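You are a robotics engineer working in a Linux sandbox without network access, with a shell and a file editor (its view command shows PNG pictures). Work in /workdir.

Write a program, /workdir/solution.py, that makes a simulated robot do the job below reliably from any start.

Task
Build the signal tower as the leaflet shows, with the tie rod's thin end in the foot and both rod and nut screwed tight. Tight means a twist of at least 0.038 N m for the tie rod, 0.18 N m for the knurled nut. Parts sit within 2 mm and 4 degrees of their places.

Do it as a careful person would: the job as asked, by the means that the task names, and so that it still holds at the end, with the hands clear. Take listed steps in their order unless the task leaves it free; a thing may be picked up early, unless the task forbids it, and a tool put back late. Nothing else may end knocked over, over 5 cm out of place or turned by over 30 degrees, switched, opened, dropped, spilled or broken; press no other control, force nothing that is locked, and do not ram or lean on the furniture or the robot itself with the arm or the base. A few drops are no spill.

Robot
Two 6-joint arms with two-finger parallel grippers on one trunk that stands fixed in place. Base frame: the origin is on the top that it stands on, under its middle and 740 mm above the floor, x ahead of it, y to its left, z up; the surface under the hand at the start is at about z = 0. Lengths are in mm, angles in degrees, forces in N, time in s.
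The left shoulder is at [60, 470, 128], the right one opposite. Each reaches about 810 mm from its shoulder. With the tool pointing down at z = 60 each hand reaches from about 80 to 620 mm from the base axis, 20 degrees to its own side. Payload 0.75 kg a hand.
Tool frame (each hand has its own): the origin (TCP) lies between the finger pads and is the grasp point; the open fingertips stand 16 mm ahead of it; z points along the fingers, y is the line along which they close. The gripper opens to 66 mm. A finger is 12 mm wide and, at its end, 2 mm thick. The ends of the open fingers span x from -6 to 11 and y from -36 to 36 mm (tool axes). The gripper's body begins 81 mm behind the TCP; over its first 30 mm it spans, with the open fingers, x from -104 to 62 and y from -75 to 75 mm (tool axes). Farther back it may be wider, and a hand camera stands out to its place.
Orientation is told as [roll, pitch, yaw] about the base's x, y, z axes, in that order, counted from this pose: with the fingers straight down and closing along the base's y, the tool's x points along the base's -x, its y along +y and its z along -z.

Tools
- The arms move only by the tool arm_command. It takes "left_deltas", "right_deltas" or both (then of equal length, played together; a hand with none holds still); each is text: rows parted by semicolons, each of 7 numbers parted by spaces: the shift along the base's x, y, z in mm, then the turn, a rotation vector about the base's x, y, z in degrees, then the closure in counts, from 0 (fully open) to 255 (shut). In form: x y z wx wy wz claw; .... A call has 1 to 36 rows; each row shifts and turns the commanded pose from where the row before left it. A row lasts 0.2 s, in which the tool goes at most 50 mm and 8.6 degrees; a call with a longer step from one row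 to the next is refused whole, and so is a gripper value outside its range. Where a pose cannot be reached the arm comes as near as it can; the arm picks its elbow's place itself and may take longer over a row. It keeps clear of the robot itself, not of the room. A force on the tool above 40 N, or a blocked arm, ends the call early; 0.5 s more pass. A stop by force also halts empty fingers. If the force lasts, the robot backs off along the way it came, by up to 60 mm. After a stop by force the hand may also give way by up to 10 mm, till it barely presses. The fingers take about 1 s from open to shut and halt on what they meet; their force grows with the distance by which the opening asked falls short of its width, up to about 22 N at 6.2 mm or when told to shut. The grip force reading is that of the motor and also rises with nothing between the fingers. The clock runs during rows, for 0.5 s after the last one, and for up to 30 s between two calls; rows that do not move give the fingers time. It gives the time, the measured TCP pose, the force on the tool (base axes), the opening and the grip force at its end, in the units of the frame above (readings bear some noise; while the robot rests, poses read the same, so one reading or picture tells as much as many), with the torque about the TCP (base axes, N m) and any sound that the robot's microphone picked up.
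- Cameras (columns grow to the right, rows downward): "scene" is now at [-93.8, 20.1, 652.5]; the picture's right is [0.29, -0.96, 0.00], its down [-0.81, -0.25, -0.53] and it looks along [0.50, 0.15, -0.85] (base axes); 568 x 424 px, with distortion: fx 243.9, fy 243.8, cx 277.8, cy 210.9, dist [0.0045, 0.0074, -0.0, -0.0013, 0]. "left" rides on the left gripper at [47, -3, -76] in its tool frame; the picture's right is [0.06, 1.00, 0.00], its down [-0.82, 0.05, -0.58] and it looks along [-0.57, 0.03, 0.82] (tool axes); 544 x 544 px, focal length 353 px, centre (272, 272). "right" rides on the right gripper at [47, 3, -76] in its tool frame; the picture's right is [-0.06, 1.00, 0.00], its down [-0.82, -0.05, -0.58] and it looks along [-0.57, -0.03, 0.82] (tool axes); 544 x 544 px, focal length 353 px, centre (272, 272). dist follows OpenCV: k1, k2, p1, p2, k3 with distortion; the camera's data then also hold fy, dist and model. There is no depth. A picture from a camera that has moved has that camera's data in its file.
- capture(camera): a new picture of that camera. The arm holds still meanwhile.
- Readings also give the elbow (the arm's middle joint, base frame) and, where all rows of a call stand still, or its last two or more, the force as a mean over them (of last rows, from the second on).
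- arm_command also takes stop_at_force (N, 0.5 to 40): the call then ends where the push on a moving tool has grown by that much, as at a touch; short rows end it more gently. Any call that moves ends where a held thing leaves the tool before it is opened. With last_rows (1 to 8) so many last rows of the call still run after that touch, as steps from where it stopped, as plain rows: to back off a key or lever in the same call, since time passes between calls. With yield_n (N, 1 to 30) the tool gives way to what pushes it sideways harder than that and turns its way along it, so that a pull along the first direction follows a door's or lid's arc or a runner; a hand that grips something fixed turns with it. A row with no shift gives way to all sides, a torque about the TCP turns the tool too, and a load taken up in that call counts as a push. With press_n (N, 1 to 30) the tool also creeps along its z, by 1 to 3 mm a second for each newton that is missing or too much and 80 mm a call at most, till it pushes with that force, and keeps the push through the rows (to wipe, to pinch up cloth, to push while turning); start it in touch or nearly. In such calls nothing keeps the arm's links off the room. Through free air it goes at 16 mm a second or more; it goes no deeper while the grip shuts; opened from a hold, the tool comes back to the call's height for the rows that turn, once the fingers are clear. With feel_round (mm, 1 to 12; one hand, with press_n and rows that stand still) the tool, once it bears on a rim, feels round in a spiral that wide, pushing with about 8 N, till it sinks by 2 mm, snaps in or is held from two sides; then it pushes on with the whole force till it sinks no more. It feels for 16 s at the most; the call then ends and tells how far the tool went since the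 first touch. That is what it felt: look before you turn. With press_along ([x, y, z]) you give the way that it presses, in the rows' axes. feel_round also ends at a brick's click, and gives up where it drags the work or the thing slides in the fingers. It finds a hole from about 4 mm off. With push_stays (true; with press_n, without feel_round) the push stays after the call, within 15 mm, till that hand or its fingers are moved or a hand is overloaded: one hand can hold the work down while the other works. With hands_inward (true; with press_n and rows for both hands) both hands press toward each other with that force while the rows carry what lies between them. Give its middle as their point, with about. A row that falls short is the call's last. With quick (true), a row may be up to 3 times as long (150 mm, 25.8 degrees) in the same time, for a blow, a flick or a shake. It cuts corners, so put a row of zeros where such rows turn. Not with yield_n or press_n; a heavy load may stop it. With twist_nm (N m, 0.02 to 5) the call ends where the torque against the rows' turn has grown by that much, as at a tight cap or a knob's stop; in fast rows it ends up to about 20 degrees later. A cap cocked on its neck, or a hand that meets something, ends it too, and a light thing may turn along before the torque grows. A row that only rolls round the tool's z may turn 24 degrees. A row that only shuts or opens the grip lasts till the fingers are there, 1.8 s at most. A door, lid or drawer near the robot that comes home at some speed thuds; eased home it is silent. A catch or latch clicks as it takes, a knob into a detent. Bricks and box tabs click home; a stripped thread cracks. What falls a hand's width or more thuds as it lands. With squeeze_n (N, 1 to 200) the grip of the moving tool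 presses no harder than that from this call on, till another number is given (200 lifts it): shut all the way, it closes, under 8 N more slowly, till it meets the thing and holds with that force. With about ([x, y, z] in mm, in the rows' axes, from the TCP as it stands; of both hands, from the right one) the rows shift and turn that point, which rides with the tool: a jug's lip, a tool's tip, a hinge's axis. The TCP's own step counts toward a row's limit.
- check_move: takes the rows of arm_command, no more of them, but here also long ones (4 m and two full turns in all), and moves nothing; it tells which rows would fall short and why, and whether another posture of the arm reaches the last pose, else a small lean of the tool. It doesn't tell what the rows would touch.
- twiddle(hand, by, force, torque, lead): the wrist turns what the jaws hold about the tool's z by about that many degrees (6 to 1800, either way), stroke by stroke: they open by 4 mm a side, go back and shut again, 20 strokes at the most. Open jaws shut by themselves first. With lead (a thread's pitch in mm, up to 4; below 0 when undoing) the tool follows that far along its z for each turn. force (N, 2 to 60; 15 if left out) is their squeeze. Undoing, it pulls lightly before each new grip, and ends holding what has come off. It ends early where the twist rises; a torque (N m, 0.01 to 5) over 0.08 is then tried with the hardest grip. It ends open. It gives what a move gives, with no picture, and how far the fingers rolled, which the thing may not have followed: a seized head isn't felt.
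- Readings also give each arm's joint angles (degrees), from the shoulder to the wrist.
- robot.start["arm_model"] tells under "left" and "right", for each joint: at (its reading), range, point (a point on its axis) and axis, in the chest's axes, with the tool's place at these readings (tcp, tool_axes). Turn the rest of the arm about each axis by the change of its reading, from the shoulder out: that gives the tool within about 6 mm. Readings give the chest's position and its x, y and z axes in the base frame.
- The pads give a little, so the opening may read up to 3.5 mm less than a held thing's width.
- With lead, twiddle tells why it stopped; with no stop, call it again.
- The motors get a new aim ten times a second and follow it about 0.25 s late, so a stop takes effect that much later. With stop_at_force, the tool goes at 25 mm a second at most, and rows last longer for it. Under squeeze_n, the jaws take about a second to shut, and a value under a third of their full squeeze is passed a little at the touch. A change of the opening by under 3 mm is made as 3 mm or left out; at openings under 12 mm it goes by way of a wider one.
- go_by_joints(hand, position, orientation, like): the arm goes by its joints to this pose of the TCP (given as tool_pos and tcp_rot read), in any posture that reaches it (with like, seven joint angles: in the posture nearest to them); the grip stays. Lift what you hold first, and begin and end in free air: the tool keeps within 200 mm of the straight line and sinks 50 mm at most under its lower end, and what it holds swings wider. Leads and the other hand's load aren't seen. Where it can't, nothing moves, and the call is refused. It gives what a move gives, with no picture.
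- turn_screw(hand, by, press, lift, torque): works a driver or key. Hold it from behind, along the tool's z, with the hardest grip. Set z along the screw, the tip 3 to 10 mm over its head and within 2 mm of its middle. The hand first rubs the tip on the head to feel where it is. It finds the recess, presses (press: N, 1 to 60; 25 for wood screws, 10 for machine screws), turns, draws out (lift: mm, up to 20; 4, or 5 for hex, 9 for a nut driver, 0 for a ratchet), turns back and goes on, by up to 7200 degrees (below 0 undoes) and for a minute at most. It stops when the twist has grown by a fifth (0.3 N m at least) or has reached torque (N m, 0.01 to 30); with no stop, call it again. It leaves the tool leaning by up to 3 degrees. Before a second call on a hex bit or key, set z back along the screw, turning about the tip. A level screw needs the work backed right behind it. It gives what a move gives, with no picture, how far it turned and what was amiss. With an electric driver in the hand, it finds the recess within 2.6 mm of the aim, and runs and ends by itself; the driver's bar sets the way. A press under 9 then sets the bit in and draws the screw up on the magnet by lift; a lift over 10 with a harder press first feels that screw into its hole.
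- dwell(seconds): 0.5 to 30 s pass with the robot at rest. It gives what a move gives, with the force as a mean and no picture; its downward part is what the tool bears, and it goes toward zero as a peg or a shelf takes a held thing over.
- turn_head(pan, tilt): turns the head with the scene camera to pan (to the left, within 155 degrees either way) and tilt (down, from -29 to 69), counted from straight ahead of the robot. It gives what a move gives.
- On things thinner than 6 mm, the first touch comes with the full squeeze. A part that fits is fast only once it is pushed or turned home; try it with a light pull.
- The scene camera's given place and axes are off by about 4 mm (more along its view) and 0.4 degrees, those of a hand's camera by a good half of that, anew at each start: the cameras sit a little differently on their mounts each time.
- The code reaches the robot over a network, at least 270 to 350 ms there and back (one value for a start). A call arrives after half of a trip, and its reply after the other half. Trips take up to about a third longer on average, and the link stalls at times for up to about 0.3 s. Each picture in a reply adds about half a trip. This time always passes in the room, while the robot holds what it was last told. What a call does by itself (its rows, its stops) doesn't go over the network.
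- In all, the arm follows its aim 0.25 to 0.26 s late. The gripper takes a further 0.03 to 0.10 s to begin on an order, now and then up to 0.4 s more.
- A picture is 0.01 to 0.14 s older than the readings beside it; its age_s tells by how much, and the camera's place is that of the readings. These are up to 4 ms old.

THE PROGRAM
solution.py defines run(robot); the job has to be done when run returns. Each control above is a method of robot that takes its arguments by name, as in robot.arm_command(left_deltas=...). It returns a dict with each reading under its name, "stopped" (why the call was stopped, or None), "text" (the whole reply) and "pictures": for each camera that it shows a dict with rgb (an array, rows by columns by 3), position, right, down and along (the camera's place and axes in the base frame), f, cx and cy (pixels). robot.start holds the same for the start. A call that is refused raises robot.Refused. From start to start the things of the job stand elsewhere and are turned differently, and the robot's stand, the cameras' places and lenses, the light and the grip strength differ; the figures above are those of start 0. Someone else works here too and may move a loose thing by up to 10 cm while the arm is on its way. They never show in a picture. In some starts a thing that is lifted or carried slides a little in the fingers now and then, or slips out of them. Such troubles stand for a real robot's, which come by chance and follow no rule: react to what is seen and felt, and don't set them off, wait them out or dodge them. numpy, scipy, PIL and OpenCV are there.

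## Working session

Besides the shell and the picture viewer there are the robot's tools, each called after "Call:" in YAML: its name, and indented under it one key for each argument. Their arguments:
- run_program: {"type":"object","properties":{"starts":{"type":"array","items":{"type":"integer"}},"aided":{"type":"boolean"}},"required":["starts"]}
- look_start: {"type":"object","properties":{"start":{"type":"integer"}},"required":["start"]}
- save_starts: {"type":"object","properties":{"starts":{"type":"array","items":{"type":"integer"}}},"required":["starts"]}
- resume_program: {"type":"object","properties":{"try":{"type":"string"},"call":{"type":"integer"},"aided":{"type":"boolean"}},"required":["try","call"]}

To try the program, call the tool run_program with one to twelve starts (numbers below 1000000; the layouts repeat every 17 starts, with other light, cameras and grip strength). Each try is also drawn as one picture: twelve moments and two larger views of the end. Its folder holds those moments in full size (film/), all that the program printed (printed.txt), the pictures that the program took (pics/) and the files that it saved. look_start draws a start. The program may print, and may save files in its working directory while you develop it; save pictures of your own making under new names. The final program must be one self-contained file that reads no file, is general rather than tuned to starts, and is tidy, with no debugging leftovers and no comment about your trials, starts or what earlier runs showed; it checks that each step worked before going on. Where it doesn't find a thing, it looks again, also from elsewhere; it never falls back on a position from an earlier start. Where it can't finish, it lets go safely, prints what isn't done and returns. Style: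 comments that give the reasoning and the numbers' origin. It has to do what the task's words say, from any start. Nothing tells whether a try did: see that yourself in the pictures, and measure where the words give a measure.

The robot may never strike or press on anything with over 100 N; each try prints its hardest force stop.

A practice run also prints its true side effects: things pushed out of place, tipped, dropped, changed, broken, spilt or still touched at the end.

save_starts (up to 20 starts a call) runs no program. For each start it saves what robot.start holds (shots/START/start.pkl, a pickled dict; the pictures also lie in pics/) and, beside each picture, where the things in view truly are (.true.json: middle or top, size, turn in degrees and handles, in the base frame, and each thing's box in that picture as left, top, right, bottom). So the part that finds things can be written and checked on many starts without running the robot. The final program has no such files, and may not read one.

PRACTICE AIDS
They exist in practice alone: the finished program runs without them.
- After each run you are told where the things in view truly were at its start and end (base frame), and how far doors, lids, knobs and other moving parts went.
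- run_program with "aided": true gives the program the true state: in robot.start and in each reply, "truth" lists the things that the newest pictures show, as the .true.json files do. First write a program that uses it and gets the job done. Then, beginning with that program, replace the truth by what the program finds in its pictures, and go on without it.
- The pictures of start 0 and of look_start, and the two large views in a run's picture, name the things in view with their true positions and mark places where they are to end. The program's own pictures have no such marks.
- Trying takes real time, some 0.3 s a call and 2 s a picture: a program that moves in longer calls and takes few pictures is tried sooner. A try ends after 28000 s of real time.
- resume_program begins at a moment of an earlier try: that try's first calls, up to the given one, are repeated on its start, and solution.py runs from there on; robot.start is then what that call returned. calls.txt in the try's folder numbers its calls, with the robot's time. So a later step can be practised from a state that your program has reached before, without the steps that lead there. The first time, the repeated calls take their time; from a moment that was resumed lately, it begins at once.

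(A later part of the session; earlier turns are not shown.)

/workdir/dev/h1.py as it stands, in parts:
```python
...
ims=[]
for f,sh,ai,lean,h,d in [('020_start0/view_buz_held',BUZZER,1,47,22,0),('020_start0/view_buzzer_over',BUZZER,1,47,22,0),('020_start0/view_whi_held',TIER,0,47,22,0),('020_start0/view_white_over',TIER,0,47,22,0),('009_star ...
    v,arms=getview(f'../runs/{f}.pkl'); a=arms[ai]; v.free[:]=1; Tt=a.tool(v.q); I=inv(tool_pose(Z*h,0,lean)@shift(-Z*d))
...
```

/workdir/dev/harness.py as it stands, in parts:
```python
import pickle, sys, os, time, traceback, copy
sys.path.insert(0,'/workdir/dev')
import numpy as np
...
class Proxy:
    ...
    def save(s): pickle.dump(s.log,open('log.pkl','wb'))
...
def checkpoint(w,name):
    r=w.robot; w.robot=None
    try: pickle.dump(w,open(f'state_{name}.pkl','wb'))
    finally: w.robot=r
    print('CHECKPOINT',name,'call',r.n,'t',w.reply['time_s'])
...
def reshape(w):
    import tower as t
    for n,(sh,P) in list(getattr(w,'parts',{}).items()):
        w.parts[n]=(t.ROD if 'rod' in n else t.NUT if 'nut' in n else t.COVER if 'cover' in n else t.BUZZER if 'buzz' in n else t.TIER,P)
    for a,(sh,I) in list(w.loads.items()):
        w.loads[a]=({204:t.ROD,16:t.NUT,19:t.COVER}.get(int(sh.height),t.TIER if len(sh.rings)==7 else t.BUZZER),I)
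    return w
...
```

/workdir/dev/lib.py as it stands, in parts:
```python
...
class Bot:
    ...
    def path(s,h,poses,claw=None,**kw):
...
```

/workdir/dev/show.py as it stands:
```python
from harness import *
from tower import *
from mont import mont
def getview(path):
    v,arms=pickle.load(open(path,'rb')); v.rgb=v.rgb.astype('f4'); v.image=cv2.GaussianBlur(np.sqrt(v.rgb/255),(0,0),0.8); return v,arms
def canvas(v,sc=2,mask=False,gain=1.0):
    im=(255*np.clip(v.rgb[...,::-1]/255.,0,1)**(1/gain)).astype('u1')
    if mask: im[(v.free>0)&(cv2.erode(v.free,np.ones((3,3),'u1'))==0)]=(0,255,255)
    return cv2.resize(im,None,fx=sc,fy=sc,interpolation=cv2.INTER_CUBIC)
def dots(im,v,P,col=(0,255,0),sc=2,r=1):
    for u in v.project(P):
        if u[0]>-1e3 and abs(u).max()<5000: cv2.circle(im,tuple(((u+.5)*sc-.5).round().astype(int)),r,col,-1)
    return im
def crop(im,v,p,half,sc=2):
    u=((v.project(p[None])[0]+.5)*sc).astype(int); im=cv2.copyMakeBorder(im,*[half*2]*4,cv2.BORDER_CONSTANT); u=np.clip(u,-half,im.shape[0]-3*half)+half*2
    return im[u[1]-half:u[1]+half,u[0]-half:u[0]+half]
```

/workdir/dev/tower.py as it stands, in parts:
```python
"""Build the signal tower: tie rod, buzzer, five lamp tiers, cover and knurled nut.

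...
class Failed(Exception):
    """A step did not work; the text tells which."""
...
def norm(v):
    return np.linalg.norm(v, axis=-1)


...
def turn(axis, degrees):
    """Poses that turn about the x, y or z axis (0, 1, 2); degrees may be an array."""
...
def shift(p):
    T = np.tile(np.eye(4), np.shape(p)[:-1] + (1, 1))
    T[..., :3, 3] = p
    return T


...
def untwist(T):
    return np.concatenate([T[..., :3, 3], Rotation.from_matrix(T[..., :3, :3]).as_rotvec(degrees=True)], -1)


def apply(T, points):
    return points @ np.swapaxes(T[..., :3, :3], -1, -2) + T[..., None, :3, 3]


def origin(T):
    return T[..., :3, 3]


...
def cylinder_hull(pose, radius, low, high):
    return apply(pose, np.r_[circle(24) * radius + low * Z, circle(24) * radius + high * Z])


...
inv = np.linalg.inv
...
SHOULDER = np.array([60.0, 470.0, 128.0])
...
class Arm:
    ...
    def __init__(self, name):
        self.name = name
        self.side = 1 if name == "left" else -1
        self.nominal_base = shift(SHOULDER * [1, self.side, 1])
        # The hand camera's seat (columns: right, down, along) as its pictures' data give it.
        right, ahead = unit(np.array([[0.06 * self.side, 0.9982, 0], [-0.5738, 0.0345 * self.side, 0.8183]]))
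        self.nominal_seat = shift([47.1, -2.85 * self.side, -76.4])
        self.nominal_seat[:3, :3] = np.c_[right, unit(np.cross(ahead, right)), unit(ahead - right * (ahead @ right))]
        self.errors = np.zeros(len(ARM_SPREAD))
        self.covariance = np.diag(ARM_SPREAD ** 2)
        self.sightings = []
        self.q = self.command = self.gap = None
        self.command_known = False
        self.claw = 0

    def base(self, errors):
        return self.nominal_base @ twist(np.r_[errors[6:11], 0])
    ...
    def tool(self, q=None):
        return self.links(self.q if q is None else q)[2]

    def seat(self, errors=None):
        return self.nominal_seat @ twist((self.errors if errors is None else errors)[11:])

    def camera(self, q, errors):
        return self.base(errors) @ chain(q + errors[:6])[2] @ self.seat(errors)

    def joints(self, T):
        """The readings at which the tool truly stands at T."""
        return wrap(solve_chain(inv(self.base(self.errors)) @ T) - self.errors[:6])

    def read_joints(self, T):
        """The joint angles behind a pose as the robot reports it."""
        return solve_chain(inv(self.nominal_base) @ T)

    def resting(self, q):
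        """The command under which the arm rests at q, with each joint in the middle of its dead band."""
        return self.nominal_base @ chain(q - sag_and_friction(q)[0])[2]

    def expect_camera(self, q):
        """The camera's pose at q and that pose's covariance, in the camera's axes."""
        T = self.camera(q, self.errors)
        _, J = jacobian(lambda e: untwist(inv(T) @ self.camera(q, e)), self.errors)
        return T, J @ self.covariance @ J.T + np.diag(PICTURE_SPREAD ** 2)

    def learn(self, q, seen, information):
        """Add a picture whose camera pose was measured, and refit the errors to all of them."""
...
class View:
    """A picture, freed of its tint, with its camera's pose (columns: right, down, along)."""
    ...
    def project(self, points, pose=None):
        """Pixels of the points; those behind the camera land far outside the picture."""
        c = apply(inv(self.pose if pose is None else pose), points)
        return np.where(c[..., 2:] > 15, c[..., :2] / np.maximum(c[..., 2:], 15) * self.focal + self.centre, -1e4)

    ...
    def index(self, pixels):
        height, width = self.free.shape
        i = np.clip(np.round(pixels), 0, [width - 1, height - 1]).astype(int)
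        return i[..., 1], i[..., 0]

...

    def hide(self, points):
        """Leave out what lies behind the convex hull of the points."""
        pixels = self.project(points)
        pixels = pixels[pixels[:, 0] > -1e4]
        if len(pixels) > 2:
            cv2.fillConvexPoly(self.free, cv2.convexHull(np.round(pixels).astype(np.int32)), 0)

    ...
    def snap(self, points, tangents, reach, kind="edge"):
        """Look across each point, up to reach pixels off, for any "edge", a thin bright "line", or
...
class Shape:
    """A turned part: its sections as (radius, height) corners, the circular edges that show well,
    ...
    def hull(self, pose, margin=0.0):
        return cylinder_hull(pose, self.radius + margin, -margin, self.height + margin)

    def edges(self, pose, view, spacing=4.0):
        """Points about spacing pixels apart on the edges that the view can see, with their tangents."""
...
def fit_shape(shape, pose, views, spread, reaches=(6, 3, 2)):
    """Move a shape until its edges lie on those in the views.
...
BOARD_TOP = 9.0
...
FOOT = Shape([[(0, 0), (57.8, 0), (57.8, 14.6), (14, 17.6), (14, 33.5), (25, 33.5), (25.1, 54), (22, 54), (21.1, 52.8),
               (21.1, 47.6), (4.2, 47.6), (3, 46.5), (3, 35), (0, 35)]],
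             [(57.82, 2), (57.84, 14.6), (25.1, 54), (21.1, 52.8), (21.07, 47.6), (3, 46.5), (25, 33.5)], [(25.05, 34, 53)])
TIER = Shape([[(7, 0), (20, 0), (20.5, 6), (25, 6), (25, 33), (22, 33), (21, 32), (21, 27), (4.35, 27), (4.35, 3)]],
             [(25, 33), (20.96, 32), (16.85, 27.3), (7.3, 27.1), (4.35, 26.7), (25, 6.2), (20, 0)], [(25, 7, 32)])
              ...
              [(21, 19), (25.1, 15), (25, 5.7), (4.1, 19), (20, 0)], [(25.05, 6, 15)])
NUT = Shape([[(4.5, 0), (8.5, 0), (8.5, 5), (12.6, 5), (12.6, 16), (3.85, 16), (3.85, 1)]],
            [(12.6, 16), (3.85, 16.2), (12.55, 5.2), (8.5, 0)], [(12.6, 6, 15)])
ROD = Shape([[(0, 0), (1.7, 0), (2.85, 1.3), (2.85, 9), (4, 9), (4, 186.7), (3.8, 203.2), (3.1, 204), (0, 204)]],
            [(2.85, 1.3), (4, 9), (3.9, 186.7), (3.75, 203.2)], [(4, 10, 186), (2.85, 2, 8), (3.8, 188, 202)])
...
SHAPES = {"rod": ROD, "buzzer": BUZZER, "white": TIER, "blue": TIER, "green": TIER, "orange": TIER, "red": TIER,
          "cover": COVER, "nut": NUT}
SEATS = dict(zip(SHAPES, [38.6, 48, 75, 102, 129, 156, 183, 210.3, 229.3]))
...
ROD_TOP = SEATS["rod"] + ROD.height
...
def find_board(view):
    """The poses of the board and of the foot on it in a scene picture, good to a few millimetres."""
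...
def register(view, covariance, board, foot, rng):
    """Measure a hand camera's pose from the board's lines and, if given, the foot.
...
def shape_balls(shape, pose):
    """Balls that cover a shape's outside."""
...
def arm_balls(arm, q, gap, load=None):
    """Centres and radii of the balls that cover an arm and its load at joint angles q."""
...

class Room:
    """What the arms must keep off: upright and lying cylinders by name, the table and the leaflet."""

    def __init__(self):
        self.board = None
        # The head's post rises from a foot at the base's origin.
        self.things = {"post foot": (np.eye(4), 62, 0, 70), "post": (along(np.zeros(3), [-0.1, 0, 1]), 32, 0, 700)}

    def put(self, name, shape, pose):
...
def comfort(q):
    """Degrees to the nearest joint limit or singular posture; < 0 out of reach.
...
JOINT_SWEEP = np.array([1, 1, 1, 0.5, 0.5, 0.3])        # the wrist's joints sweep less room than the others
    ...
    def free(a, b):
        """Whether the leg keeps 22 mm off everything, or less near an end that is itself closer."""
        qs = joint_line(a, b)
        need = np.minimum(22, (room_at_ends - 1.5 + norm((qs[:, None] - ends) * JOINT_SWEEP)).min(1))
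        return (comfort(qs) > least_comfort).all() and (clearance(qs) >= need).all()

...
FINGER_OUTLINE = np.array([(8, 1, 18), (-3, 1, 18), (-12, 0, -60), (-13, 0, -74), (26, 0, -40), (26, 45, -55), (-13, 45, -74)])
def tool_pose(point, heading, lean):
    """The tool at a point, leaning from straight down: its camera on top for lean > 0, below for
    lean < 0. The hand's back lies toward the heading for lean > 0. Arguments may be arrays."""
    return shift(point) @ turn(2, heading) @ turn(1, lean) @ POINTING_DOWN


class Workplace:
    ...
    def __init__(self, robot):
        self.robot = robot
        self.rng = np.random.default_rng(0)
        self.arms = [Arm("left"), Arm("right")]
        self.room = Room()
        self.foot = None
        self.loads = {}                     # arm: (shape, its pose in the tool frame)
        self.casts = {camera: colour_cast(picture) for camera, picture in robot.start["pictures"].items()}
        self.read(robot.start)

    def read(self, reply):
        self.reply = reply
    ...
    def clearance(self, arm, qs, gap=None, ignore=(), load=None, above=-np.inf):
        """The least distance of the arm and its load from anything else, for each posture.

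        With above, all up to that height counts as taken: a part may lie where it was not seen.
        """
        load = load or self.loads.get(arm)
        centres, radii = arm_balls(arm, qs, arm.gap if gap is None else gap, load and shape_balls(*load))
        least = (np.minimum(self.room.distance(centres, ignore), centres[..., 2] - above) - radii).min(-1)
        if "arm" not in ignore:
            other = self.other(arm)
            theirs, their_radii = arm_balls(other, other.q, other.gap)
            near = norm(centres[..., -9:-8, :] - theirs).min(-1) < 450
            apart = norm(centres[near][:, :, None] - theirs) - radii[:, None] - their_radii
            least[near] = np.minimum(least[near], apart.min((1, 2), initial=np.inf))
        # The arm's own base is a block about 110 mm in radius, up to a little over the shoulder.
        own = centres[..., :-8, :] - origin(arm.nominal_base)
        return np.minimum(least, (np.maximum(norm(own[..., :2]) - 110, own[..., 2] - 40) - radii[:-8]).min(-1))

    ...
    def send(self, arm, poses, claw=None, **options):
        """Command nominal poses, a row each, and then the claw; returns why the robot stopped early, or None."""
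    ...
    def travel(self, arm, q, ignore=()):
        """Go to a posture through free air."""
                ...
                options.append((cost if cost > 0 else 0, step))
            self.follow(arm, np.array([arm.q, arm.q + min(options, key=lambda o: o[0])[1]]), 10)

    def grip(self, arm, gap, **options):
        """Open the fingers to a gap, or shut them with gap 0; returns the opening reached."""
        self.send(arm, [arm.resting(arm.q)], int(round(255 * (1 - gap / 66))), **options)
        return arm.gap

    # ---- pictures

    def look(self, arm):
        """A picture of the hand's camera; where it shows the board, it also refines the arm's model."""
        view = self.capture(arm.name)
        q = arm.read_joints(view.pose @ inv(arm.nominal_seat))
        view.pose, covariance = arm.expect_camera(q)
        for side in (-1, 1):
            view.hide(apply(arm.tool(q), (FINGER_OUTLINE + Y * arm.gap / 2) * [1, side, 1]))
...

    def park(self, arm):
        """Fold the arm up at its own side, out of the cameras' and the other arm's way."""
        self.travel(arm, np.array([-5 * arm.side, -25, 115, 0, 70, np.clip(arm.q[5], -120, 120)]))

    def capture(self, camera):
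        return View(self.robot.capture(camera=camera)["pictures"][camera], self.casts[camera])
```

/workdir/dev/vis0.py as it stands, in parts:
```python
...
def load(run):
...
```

View /tmp/m.png

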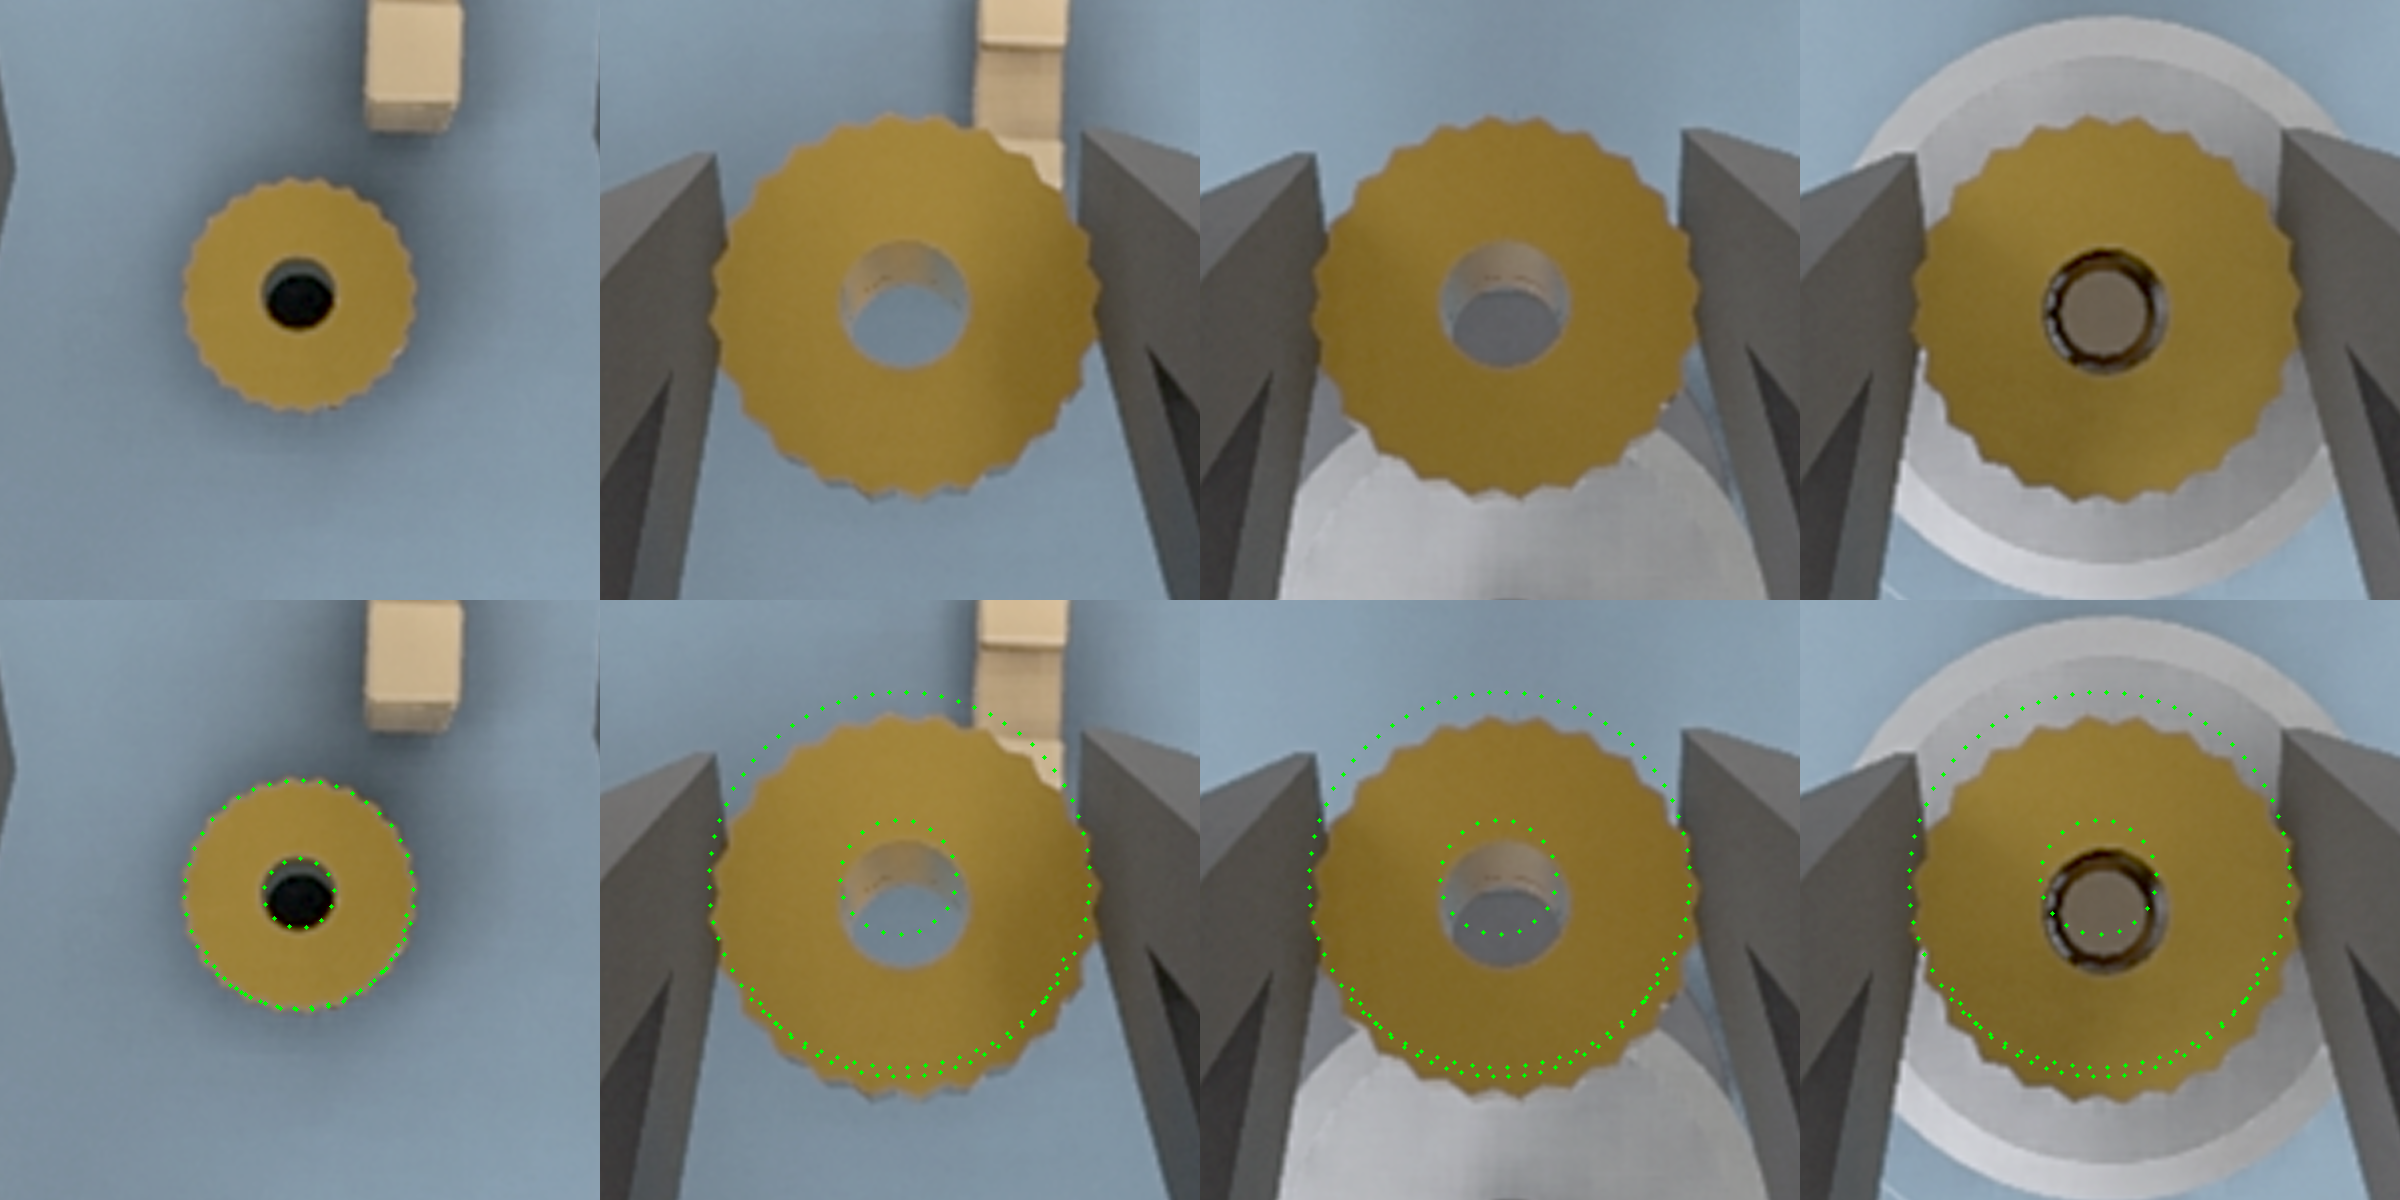

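```bash
cd /workdir/dev; cat e4.py e5.py | cut -c1-260; cat > /tmp/a.py <<'E'
import sys; sys.path.insert(0,'/workdir/dev')
from show import *
from scipy.optimize import least_squares
def rings_fit(v,P,rings,spread):
    S=Shape(NUT.sections,rings,[]); P,sc,cov=fit_shape(S,P,[v],spread,(8,6,4,3,3)); out=[]
    for r,z in rings:
        p,t=Shape(NUT.sections,[(r,z)],[]).edges(P,v,2)
        if len(p)<4: out.append(None); continue
        seen,f,px,n=v.snap(p,t,4); loc=apply(inv(P),p); q=apply(P,loc*[1+1/r,1+1/r,1]); k=((v.project(q)-v.project(p))*n).sum(1)
        d=((px-v.project(p))*n).sum(1)/k; out.append((round(r+np.median(d[f]),2),int(f.sum()),len(f)))
    return P,sc,out
I0=inv(tool_pose(Z*12.5,0,40)@shift(-Z*10)); w=reshape(pickle.load(open('/workdir/runs/022_start0/state_h.pkl','rb')))
for n in ('knu_pre','knu_held','nut_over'):
    v,arms=getview(f'/workdir/runs/022_start0/view_{n}.pkl'); T=arms[1].tool(v.q); v.free[:]=1
    P=T@I0 if n!='knu_pre' else w.parts['knurled nut'][1]
    for zl in (0,1,2):
        NUT.sections=[np.array([(5, 0), (8.5, 0), (8.5, 5), (12.6, 5), (12.6, 16), (4.2, 16), (4.2, zl)],float)]
        Q,sc,out=rings_fit(v,P,[(12.6,16),(4.2,16),(4.2,zl)],[3,3,.7,5]); print(n,zl,untwist(inv(P)@Q),round(sc,2),out)
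E
python /tmp/a.py
```

```text
from e2 import *
def run(robot):
    robot=Proxy(robot)
    try:
        w=reshape(restore('/workdir/runs/010_start0/state_a.pkl',robot)); L,R=w.arms; w.read(robot.start)
        P=w.parts['tie rod'][1]
        def grasp(P): return tool_pose(ROD.middle(P),np.degrees(np.arctan2(-P[1,2],-P[0,2])),-28)@shift(-Z*7)
        T=grasp(P); w.grip(R,30)
        w.travel(R,R.joints(shift(Z*70)@T)); v=w.look(R); keep(w,v,'rod_pre')
        P,sc,cov=fit_shape(ROD,P,[v],[3,.3,3,1]); print('rod',untwist(P),sc,np.sqrt(np.diag(cov)),bool(v.registered),R.q)
        T=grasp(P); w.straight(R,shift(Z*20)@T); w.straight(R,T,8); print(w.settle(R,np.zeros(3),origin(T),1.0,1.0)); say(w,R,'down')
        I=inv(R.tool())@P; w.grip(R,0); say(w,R,'gripped'); I=inv(R.tool())@P; print(untwist(I)); w.loads[R]=(ROD,I); del w.room.things['tie rod']
        w.straight(R,shift(Z*70)@R.tool()); v=w.look(R); keep(w,v,'rod_held'); say(w,R,'lifted')
        hole=origin(w.foot)+Z*47.6
        Ts=shift(hole)@turn(2,AZ)@inv(I); k=best(w,R,np.stack([shift(Z*z)@Ts for z in (40,10,0)],1),('foot',),30,2); T=Ts[k]
        w.travel(R,R.joints(shift(Z*30)@T)); say(w,R,'upright'); print(R.q); v=w.look(R); keep(w,v,'rod_up')
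        print('registered',bool(v.registered))
        w.travel(L,w.viewpoints(L,hole+Z*20,170,10,unit(np.array([0,1,.9])))[0]); v=w.look(L); keep(w,v,'rod_side')
        w.T=T; checkpoint(w,'c')
    finally: robot.save()
from e2 import *
def side(w,L,P,tag):
    v=w.look(L); keep(w,v,tag); Q,sc,cov=fit_shape(ROD,P,[v],[1,1,2,2],(5,3,2)); print('   side',tag,origin(Q),axis_of(Q)*57.3,round(sc,2)); return Q
def run(robot):
    robot=Proxy(robot)
    try:
        w=reshape(restore('/workdir/runs/012_start0/state_c.pkl',robot)); L,R=w.arms; w.read(robot.start)
        I=w.loads[R][1]; hole=origin(w.foot)+Z*47.6; print('hole',hole)
        v=w.look(R); Q,sc,cov=fit_shape(ROD,R.tool(v.q)@I,[v],[1,1,1,2],(5,3,2)); I=inv(R.tool(v.q))@Q; w.loads[R]=(ROD,I); tip=origin(I)
        def now(): return R.tool()@I
        w.straight(R,shift(hole+Z*5-origin(now()))@R.tool(),8); print(origin(now())-hole)
        print('settle',w.settle(R,tip,hole+Z*4,0.6,1.5),robot.n); say(w,R); side(w,L,now(),'a')
        q0=R.q.copy(); T0=R.tool()
        for dz in (4,7,10,13):
            q=R.joints(shift(-Z*dz)@T0); w.follow(R,np.array([R.q,q]),3); say(w,R,f'dz {dz} tip {origin(now())-hole}'); print(extra(w.reply))
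        side(w,L,now(),'b'); checkpoint(w,'d')
        w.grip(R,30); say(w,R,'open'); side(w,L,now(),'c'); v=w.look(R); keep(w,v,'own')
        w.read(robot.dwell(seconds=2)); side(w,L,now(),'d'); checkpoint(w,'e')
    finally: robot.save()
knu_pre 0 [-0.25 -0.01  0.08  0.15  0.89  0.  ] 0.94 [(np.float64(12.61), 85, 85), (np.float64(3.93), 28, 28), (np.float64(4.16), 16, 16)]
knu_pre 1 [-0.37 -0.04  0.1   0.04  1.35  0.  ] 0.94 [(np.float64(12.63), 85, 85), (np.float64(3.94), 28, 28), (np.float64(4.14), 17, 17)]
knu_pre 2 [-0.52 -0.06  0.11 -0.02  1.9   0.  ] 0.94 [(np.float64(12.63), 85, 85), (np.float64(3.94), 28, 28), (np.float64(4.14), 16, 16)]
knu_held 0 [ 1.47  0.36 -0.23  0.08  1.11 -0.  ] 0.72 [(np.float64(12.57), 100, 100), (np.float64(4.33), 45, 45), (np.float64(4.21), 25, 26)]
knu_held 1 [ 1.67  0.39 -0.07  0.24  0.49  0.  ] 0.71 [(np.float64(12.55), 100, 100), (np.float64(4.33), 45, 45), (np.float64(4.19), 26, 27)]
knu_held 2 [-1.3  -0.79 -0.24 -4.34 11.17  0.  ] 0.55 [(np.float64(12.57), 100, 100), (np.float64(4.31), 45, 45), (np.float64(4.38), 36, 45)]
nut_over 0 [ 1.74  0.32 -0.13 -0.07  0.29  0.  ] 0.71 [(np.float64(12.53), 100, 100), (np.float64(4.36), 45, 45), (np.float64(4.24), 25, 25)]
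nut_over 1 [-0.39 -0.58 -0.58 -3.54  7.93  0.  ] 0.54 [(np.float64(12.52), 100, 100), (np.float64(4.38), 45, 45), (np.float64(4.16), 38, 45)]
nut_over 2 [-0.39 -0.62 -0.56 -3.62  7.9  -0.  ] 0.56 [(np.float64(12.54), 100, 100), (np.float64(4.38), 45, 45), (np.float64(4.17), 39, 45)]
```

```bash
cd /workdir; python - <<'E'
s=open('src/35_kit.py').read()
s=s.replace('''NUT = Shape([[(4.5, 0), (8.5, 0), (8.5, 5), (12.6, 5), (12.6, 16), (3.85, 16), (3.85, 1)]],
            [(12.6, 16), (3.85, 16.2), (12.55, 5.2), (8.5, 0)], [(12.6, 6, 15)])''','''NUT = Shape([[(4.2, 0), (8.5, 0), (8.5, 5), (12.6, 5), (12.6, 16), (4.2, 16)]],
            [(12.6, 16), (4.15, 16), (12.55, 5.2), (8.5, 0), (4.2, 0)], [(12.6, 6, 15)])''')
open('src/35_kit.py','w').write(s)
s=open('src/50_robot.py').read()
a=s.index('    # ---- pictures'); 
s=s[:a]+'''    def park(self, arm):
        """Fold the arm up at its own side, out of the cameras' and the other arm's way."""
        q = np.array([-5 * arm.side, -25, 115, 0, 70, np.clip(arm.q[5], -120, 120)])
        if np.abs(q - arm.q).max() > 5:
            self.travel(arm, q)

    # ---- pictures

    def hand_view(self, arm, picture):
        """A hand camera's view, placed by the arm's model, with the fingers left out."""
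        view = View(picture, self.casts[arm.name])
        view.q = arm.read_joints(view.pose @ inv(arm.nominal_seat))
        view.pose = arm.camera(view.q, arm.errors)
        for side in (-1, 1):
            view.hide(apply(arm.tool(view.q), (FINGER_OUTLINE + Y * arm.gap / 2) * [1, side, 1]))
        view.free = cv2.erode(view.free, np.ones((7, 7), np.uint8))
        return view

    def look(self, arm):
        """A picture of the hand's camera; where it shows the board, it also refines the arm's model."""
        view = self.hand_view(arm, self.robot.capture(camera=arm.name)["pictures"][arm.name])
        other = self.other(arm)
        centres, radii = arm_balls(other, other.q, other.gap)
        for group in (slice(0, -8), slice(-9, -2)):          # its hand, its forearm
            view.hide((centres[group, None] + (radii[group, None, None] + 8) * np.r_[np.eye(3), -np.eye(3)]).reshape(-1, 3))
        background = view.copy()
        for name, (pose, radius, low, high) in self.room.things.items():
            if self.landmark is None or name not in TOWER:
                background.hide(cylinder_hull(pose, radius + 2, low, high))
        if arm.load:
            background.hide(arm.load.shape.hull(arm.tool() @ arm.load.pose, 3))
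        sighting = register(background, arm.expect_camera(view.q)[1], self.room.board, self.landmark, self.rng)
        view.registered = sighting is not None
        if view.registered:
            arm.learn(view.q, *sighting)
            view.pose = arm.camera(view.q, arm.errors)
        return view

    def viewpoints(self, arm, targets, near, far, slant):
        """Free postures whose camera looks at one of the targets from within slant degrees of straight above."""
        count, draw = len(targets), self.rng.uniform
        cameras = (shift(targets) @ turn(2, draw(0, 360, count)) @ turn(1, 180 - slant * draw(0, 1, count) ** 0.5)
                   @ turn(2, draw(0, 360, count)) @ shift(-Z * draw(near, far, (count, 1))))
        qs = arm.joints(cameras @ inv(arm.seat()))
        qs = qs[comfort(qs) > 6]
        return qs[self.clearance(arm, qs, above=45) > 30]

    def watch(self, points, weights, near=240, far=340, slant=30):
        """Take the hand-camera picture that shows the most of the weighted points for the least travel."""
        options = []
        for arm in self.arms:
            if not arm.load:
                qs = self.viewpoints(arm, self.rng.choice(points, 500, p=weights / weights.sum()), near, far, slant)
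                shown = self.open_views[arm].shows(points, arm.camera(qs, arm.errors))
                for pose, radius, low, high in (self.room.things[name] for name in ("post", *TOWER) if name in self.room.things):
                    shown &= ~behind(points, origin(arm.camera(qs, arm.errors)), pose, radius, high)
                worth = shown @ weights / weights.sum() * (1 - norm((qs - arm.q) * JOINT_SWEEP) / 600)
                options += [(w, arm, q) for w, q in zip(worth, qs)]
        if not options:
            raise Failed("no hand is free to look")
        _, arm, q = max(options, key=lambda option: option[0])
        self.park(self.other(arm))
        self.grip(arm, 66)
        self.travel(arm, q)
        return self.look(arm)
'''
s=s.replace('''        self.foot = None
        self.loads = {}                     # arm: (shape, its pose in the tool frame)
''','''        self.landmark = None                # the foot, as long as nothing has touched it
''').replace('''        self.read(robot.start)
''','''        self.read(robot.start)
        self.open_views = {arm: self.hand_view(arm, robot.start["pictures"][arm.name]) for arm in self.arms}
''').replace('''        load = load or self.loads.get(arm)
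        centres, radii = arm_balls(arm, qs, arm.gap if gap is None else gap, load and shape_balls(*load))
''','''        load = load or arm.load
        centres, radii = arm_balls(arm, qs, arm.gap if gap is None else gap, load and shape_balls(load.shape, load.pose))
''').replace('''        self.send(arm, [arm.resting(arm.q)], int(round(255 * (1 - gap / 66))), **options)
''','''        claw = int(round(255 * (1 - gap / 66)))
        if claw != arm.claw:
            self.send(arm, [arm.resting(arm.q)], claw)
''').replace("def grip(self, arm, gap, **options):","def grip(self, arm, gap):")
open('src/50_robot.py','w').write(s)
s=open('src/20_arm.py').read()
s=s.replace('''        self.claw = 0
''','''        self.claw = 0
        self.load = None                        # the part it holds, posed in the tool frame
''')
open('src/20_arm.py','w').write(s)
s=open('src/30_view.py').read()
s=s.replace('''    def hide(self, points):''','''    def shows(self, points, pose=None):
        """Which points lie near and steep enough below the camera, and 25 mm inside the free picture."""
        ray = origin(self.pose if pose is None else pose)[..., None, :] - points
        margin = cv2.distanceTransform(np.pad(self.free, 1), cv2.DIST_L2, 3)[1:-1, 1:-1][self.index(self.project(points, pose))]
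        return (margin * norm(ray) > 25 * self.focal[0]) & (norm(ray) < 420) & (ray[..., 2] > 0.7 * norm(ray))

    def copy(self):
        """The same picture with a mask of its own."""
        view = copy.copy(self)
        view.free = self.free.copy()
        return view

    def hide(self, points):''')
open('src/30_view.py','w').write(s)
s=open('src/40_room.py').read()
s=s.replace('''class Room:''','''def behind(points, eyes, pose, radius, height):
    """For each eye, which of the points an upright cylinder hides, or comes within 20 mm of hiding."""
    ray, foot = eyes[:, None] - points, origin(pose) - points
    share = (ray[..., :2] * foot[:, :2]).sum(-1) / ((ray[..., :2] ** 2).sum(-1) + 1e-9)
    share = np.clip(share, 0, np.clip((foot[:, 2] + height) / ray[..., 2], 0, 1))
    return norm((ray * share[..., None] - foot)[..., :2]) < radius + 20


TOWER = ("base", "stack", "mast")               # the cylinders that stand for the tower in a Room


class Room:''')
open('src/40_room.py','w').write(s)
E
cat > src/60_job.py <<'E'


# ---------------------------------------------------------------------------------- the job

class Job(Workplace):

    def __init__(self, robot):
        super().__init__(robot)
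        self.tower = None                   # the pose of the foot's underside
        self.built = []                     # names of the parts that are on it
        self.parts = {}                     # the loose parts whose places are known, by name

    def set_tower(self, point):
        self.tower = shift([*point[:2], BOARD_TOP])
        top = max([FOOT.height] + [SEATS[name] + SHAPES[name].height for name in self.built[1:8]])
        self.room.things.update(base=(self.tower, FOOT.radius, 0, 18), stack=(self.tower, TIER.radius + 1, 0, top))
        if self.built:
            self.room.things["mast"] = (self.tower, NUT.radius if "nut" in self.built else ROD.radius, 0, ROD_TOP + 10)

    def find_kit(self):
        """Find the board and the foot with the scene camera; the board then fixes the frame of the whole job."""
        for pan, tilt in ((0, 62), (0, 50), (20, 58), (-20, 58)):
            self.read(self.robot.turn_head(pan=pan, tilt=tilt))
            board, foot, score = find_board(View(self.robot.capture(camera="scene")["pictures"]["scene"], self.casts["scene"]))
            if score > 0.2:
                self.room.board = board
                self.set_tower(origin(foot))
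                return
        raise Failed("the board and the foot were not found")

    def calibrate(self, arm):
        """Look at the board from many postures until the arm's model is good; returns the views."""
        board, foot, side = origin(self.room.board), origin(self.tower), Y * arm.side
        # First the board's far end and its near edge, which fix all six ways a camera can be off; then the foot.
        aims = [(board + 60 * X + 300 * side, 300, 20), (board - 120 * X + 300 * side, 300, 20), (board - 120 * X + 130 * side, 300, 20),
                (board + 70 * X + 130 * side, 300, 20), (foot, 240, 35), (foot, 200, 40), (foot, 260, 40)]
        views = []
        for target, distance, slant in aims:
            qs = self.viewpoints(arm, np.tile(target, (600, 1)), 0.9 * distance, 1.1 * distance, slant)
            qs = qs[np.argsort(np.abs(qs - arm.q).max(1))[:40]]
            # The posture about which the model knows least, without going far for it.
            gains = [np.linalg.slogdet(arm.expect_camera(q)[1])[1] - np.abs(q - arm.q).max() / 25 for q in qs]
            self.travel(arm, qs[np.argmax(gains)])
            views.append(self.look(arm))
            for view in views:
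                view.pose = arm.camera(view.q, arm.errors)
            if self.landmark is None and len(arm.sightings) >= 4 and target is foot:
                pose, score, _ = fit_shape(FOOT, self.tower, views[2:], [8, 8, 0.05, 0.02], (9, 6, 3, 2))
                if score > 0.5:
                    self.set_tower(origin(pose))
                    self.landmark = self.tower
        self.park(arm)
        return views
E
sh dev/build.sh; cd dev; cat > g1.py <<'E'
from harness import *
from tower import *
def slim(v):
    v=copy.copy(v); v.image=None; v.__dict__.pop('edge_maps',None); v.rgb=np.clip(v.rgb.round(),0,255).astype('u1'); return v
def run(robot):
    robot=Proxy(robot)
    try:
        w=Job(robot); w.room.board=find_board(View(robot.start['pictures']['scene'],w.casts['scene']))[0]
        for a in w.arms: w.park(a)
        w.find_kit(); views=[]
        for a in w.arms:
            vs=w.calibrate(a); views+=vs; print(a.name,[int(v.registered) for v in vs],a.errors.round(1),w.reply['time_s'])
        print('foot',origin(w.tower),apply(inv(w.room.board),origin(w.tower)[None]),w.landmark is not None)
        g=np.mgrid[0:501:20,-420:421:20,20:21].reshape(3,-1).T.astype(float)
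        g=g[(w.room.distance(g,('floor',))>5)&(norm(np.abs(g[:,:2])-SHOULDER[:2])>110)]; unseen=np.ones(len(g),bool)
        for v in views: unseen&=~v.shows(g)
        out=[round(unseen.mean(),2)]
        for k in range(5):
            v=w.watch(g[unseen],np.ones(unseen.sum())); views.append(v); unseen&=~v.shows(g); out.append(round(unseen.mean(),2))
            if unseen.sum()<5: break
        print('unseen',np.array(out),w.reply['time_s'])
        for a in w.arms: w.park(a)
        w.views=[slim(v) for v in views]; w.open_views={a:slim(v) for a,v in w.open_views.items()}; checkpoint(w,'a')
    finally: robot.save()
E
echo "import sys; sys.path.insert(0,'/workdir/dev')
from g1 import run" > ../solution.py; python -c "import g1"
```

```text
(no output)
```

Call:
run_program:
  starts: [5,10]
  aided: true

```text
start 5: the program ran to its end; ended at 112 s after 50 calls; force stops 0; side effects: none; picture: runs/028_start5/film.png
truly, at the start (base frame, mm): buzzer middle [211.0, -193.0, 26.0], turned 89.0 degrees; white lamp tier middle [321.0, 170.0, 26.0], turned 10.0 degrees; blue lamp tier middle [436.0, 40.0, 26.0], turned 96.0 degrees; green lamp tier middle [176.0, 347.0, 26.0], turned 62.0 degrees; orange lamp tier middle [253.0, 286.0, 26.0], turned -93.0 degrees; red lamp tier middle [176.0, -38.0, 26.0], turned -94.0 degrees; tower cover middle [164.0, 190.0, 17.0], turned 166.0 degrees; tie rod middle [416.0, -108.0, 25.0], turned 0.0 degrees; knurled nut middle [468.0, -202.0, 13.0], turned -95.0 degrees; tower foot middle [265.0, 70.0, 36.0], turned -90.0 degrees; tower kit board middle [310.0, 70.0, 13.0], turned -90.0 degrees; signal tower leaflet middle [575.0, 70.0, 133.0], turned -90.0 degrees
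truly, at the end (base frame, mm): buzzer middle [211.0, -193.0, 26.0], turned 89.0 degrees; white lamp tier middle [321.0, 170.0, 26.0], turned 10.0 degrees; blue lamp tier middle [436.0, 40.0, 26.0], turned 96.0 degrees; green lamp tier middle [176.0, 347.0, 26.0], turned 62.0 degrees; orange lamp tier middle [253.0, 286.0, 26.0], turned -93.0 degrees; red lamp tier middle [176.0, -38.0, 26.0], turned -94.0 degrees; tower cover middle [164.0, 190.0, 17.0], turned 166.0 degrees; tie rod middle [416.0, -108.0, 25.0], turned 0.0 degrees; knurled nut middle [468.0, -202.0, 13.0], turned -95.0 degrees; tower foot middle [265.0, 70.0, 36.0], turned -90.0 degrees; tower kit board middle [310.0, 70.0, 13.0], turned -90.0 degrees
left [1, 1, 1, 1, 1, 1, 1] [ 1.3 -0.3 -0.  -4.3  0.1  3.1  1.7  7.7 -0.4 -0.2  0.1 -0.6  2.  -2.4 -0.1 -0.1 -0.1] 40.6
right [1, 1, 1, 1, 1, 1, 1] [ 0.8  0.4  0.  -2.2 -0.7 -1.6 -1.9  7.1 -2.1 -0.2 -0.7 -0.1 -0.8 -0.8 -0.1 -0.2 -0.1] 74.3
foot [265.66  74.35   9.  ] [[-45.34   0.35   9.  ]] True
unseen [0.2  0.1  0.05 0.03 0.01 0.  ] 107.2
CHECKPOINT a call 50 t 112.0

start 10: the program ran to its end; ended at 108 s after 48 calls; force stops 0; side effects: none; picture: runs/028_start10/film.png
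truly, at the start (base frame, mm): buzzer middle [55.0, -220.0, 22.0], turned 26.0 degrees; white lamp tier middle [324.0, 30.0, 26.0], turned -46.0 degrees; blue lamp tier middle [264.0, -75.0, 26.0], turned 101.0 degrees; green lamp tier middle [53.0, 136.0, 21.0], turned -146.0 degrees; orange lamp tier middle [289.0, 333.0, 26.0], turned -77.0 degrees; red lamp tier middle [15.0, 227.0, 17.0], turned -113.0 degrees; tower cover middle [75.0, -103.0, 19.0], turned -23.0 degrees; tie rod middle [316.0, -158.0, 25.0], turned 0.0 degrees; knurled nut middle [234.0, -331.0, 8.0], turned 75.0 degrees; signal tower leaflet middle [473.0, -31.0, 133.0], turned -90.0 degrees; tower kit board middle [210.0, 20.0, 13.0], turned -90.0 degrees; tower foot middle [165.0, 20.0, 36.0], turned -90.0 degrees
truly, at the end (base frame, mm): buzzer middle [55.0, -220.0, 22.0], turned 26.0 degrees; white lamp tier middle [324.0, 30.0, 26.0], turned -46.0 degrees; blue lamp tier middle [264.0, -75.0, 26.0], turned 101.0 degrees; green lamp tier middle [53.0, 136.0, 21.0], turned -146.0 degrees; orange lamp tier middle [289.0, 333.0, 26.0], turned -77.0 degrees; red lamp tier middle [15.0, 227.0, 17.0], turned -113.0 degrees; tower cover middle [75.0, -103.0, 19.0], turned -23.0 degrees; tie rod middle [316.0, -158.0, 25.0], turned 0.0 degrees; knurled nut middle [234.0, -331.0, 8.0], turned 75.0 degrees
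left [1, 1, 1, 1, 1, 1, 1] [ 0.   0.2 -0.2  0.1 -0.1 -4.5  0.2 -0.  -0.3 -0.  -0.  -1.  -1.9 -1.9 -0.1  0.  -0. ] 46.2
right [1, 1, 1, 1, 1, 1, 1] [ 0.1  0.2  0.3 -0.6 -2.2 -1.4 -3.7 -0.8 -1.  -0.1 -0.3  1.2  0.8  0.5  0.   0.  -0. ] 82.4
foot [166.27  18.83   9.  ] [[-44.73  -0.17   9.  ]] True
unseen [0.11 0.06 0.02 0.01 0.  ] 104.1
CHECKPOINT a call 48 t 107.4
```

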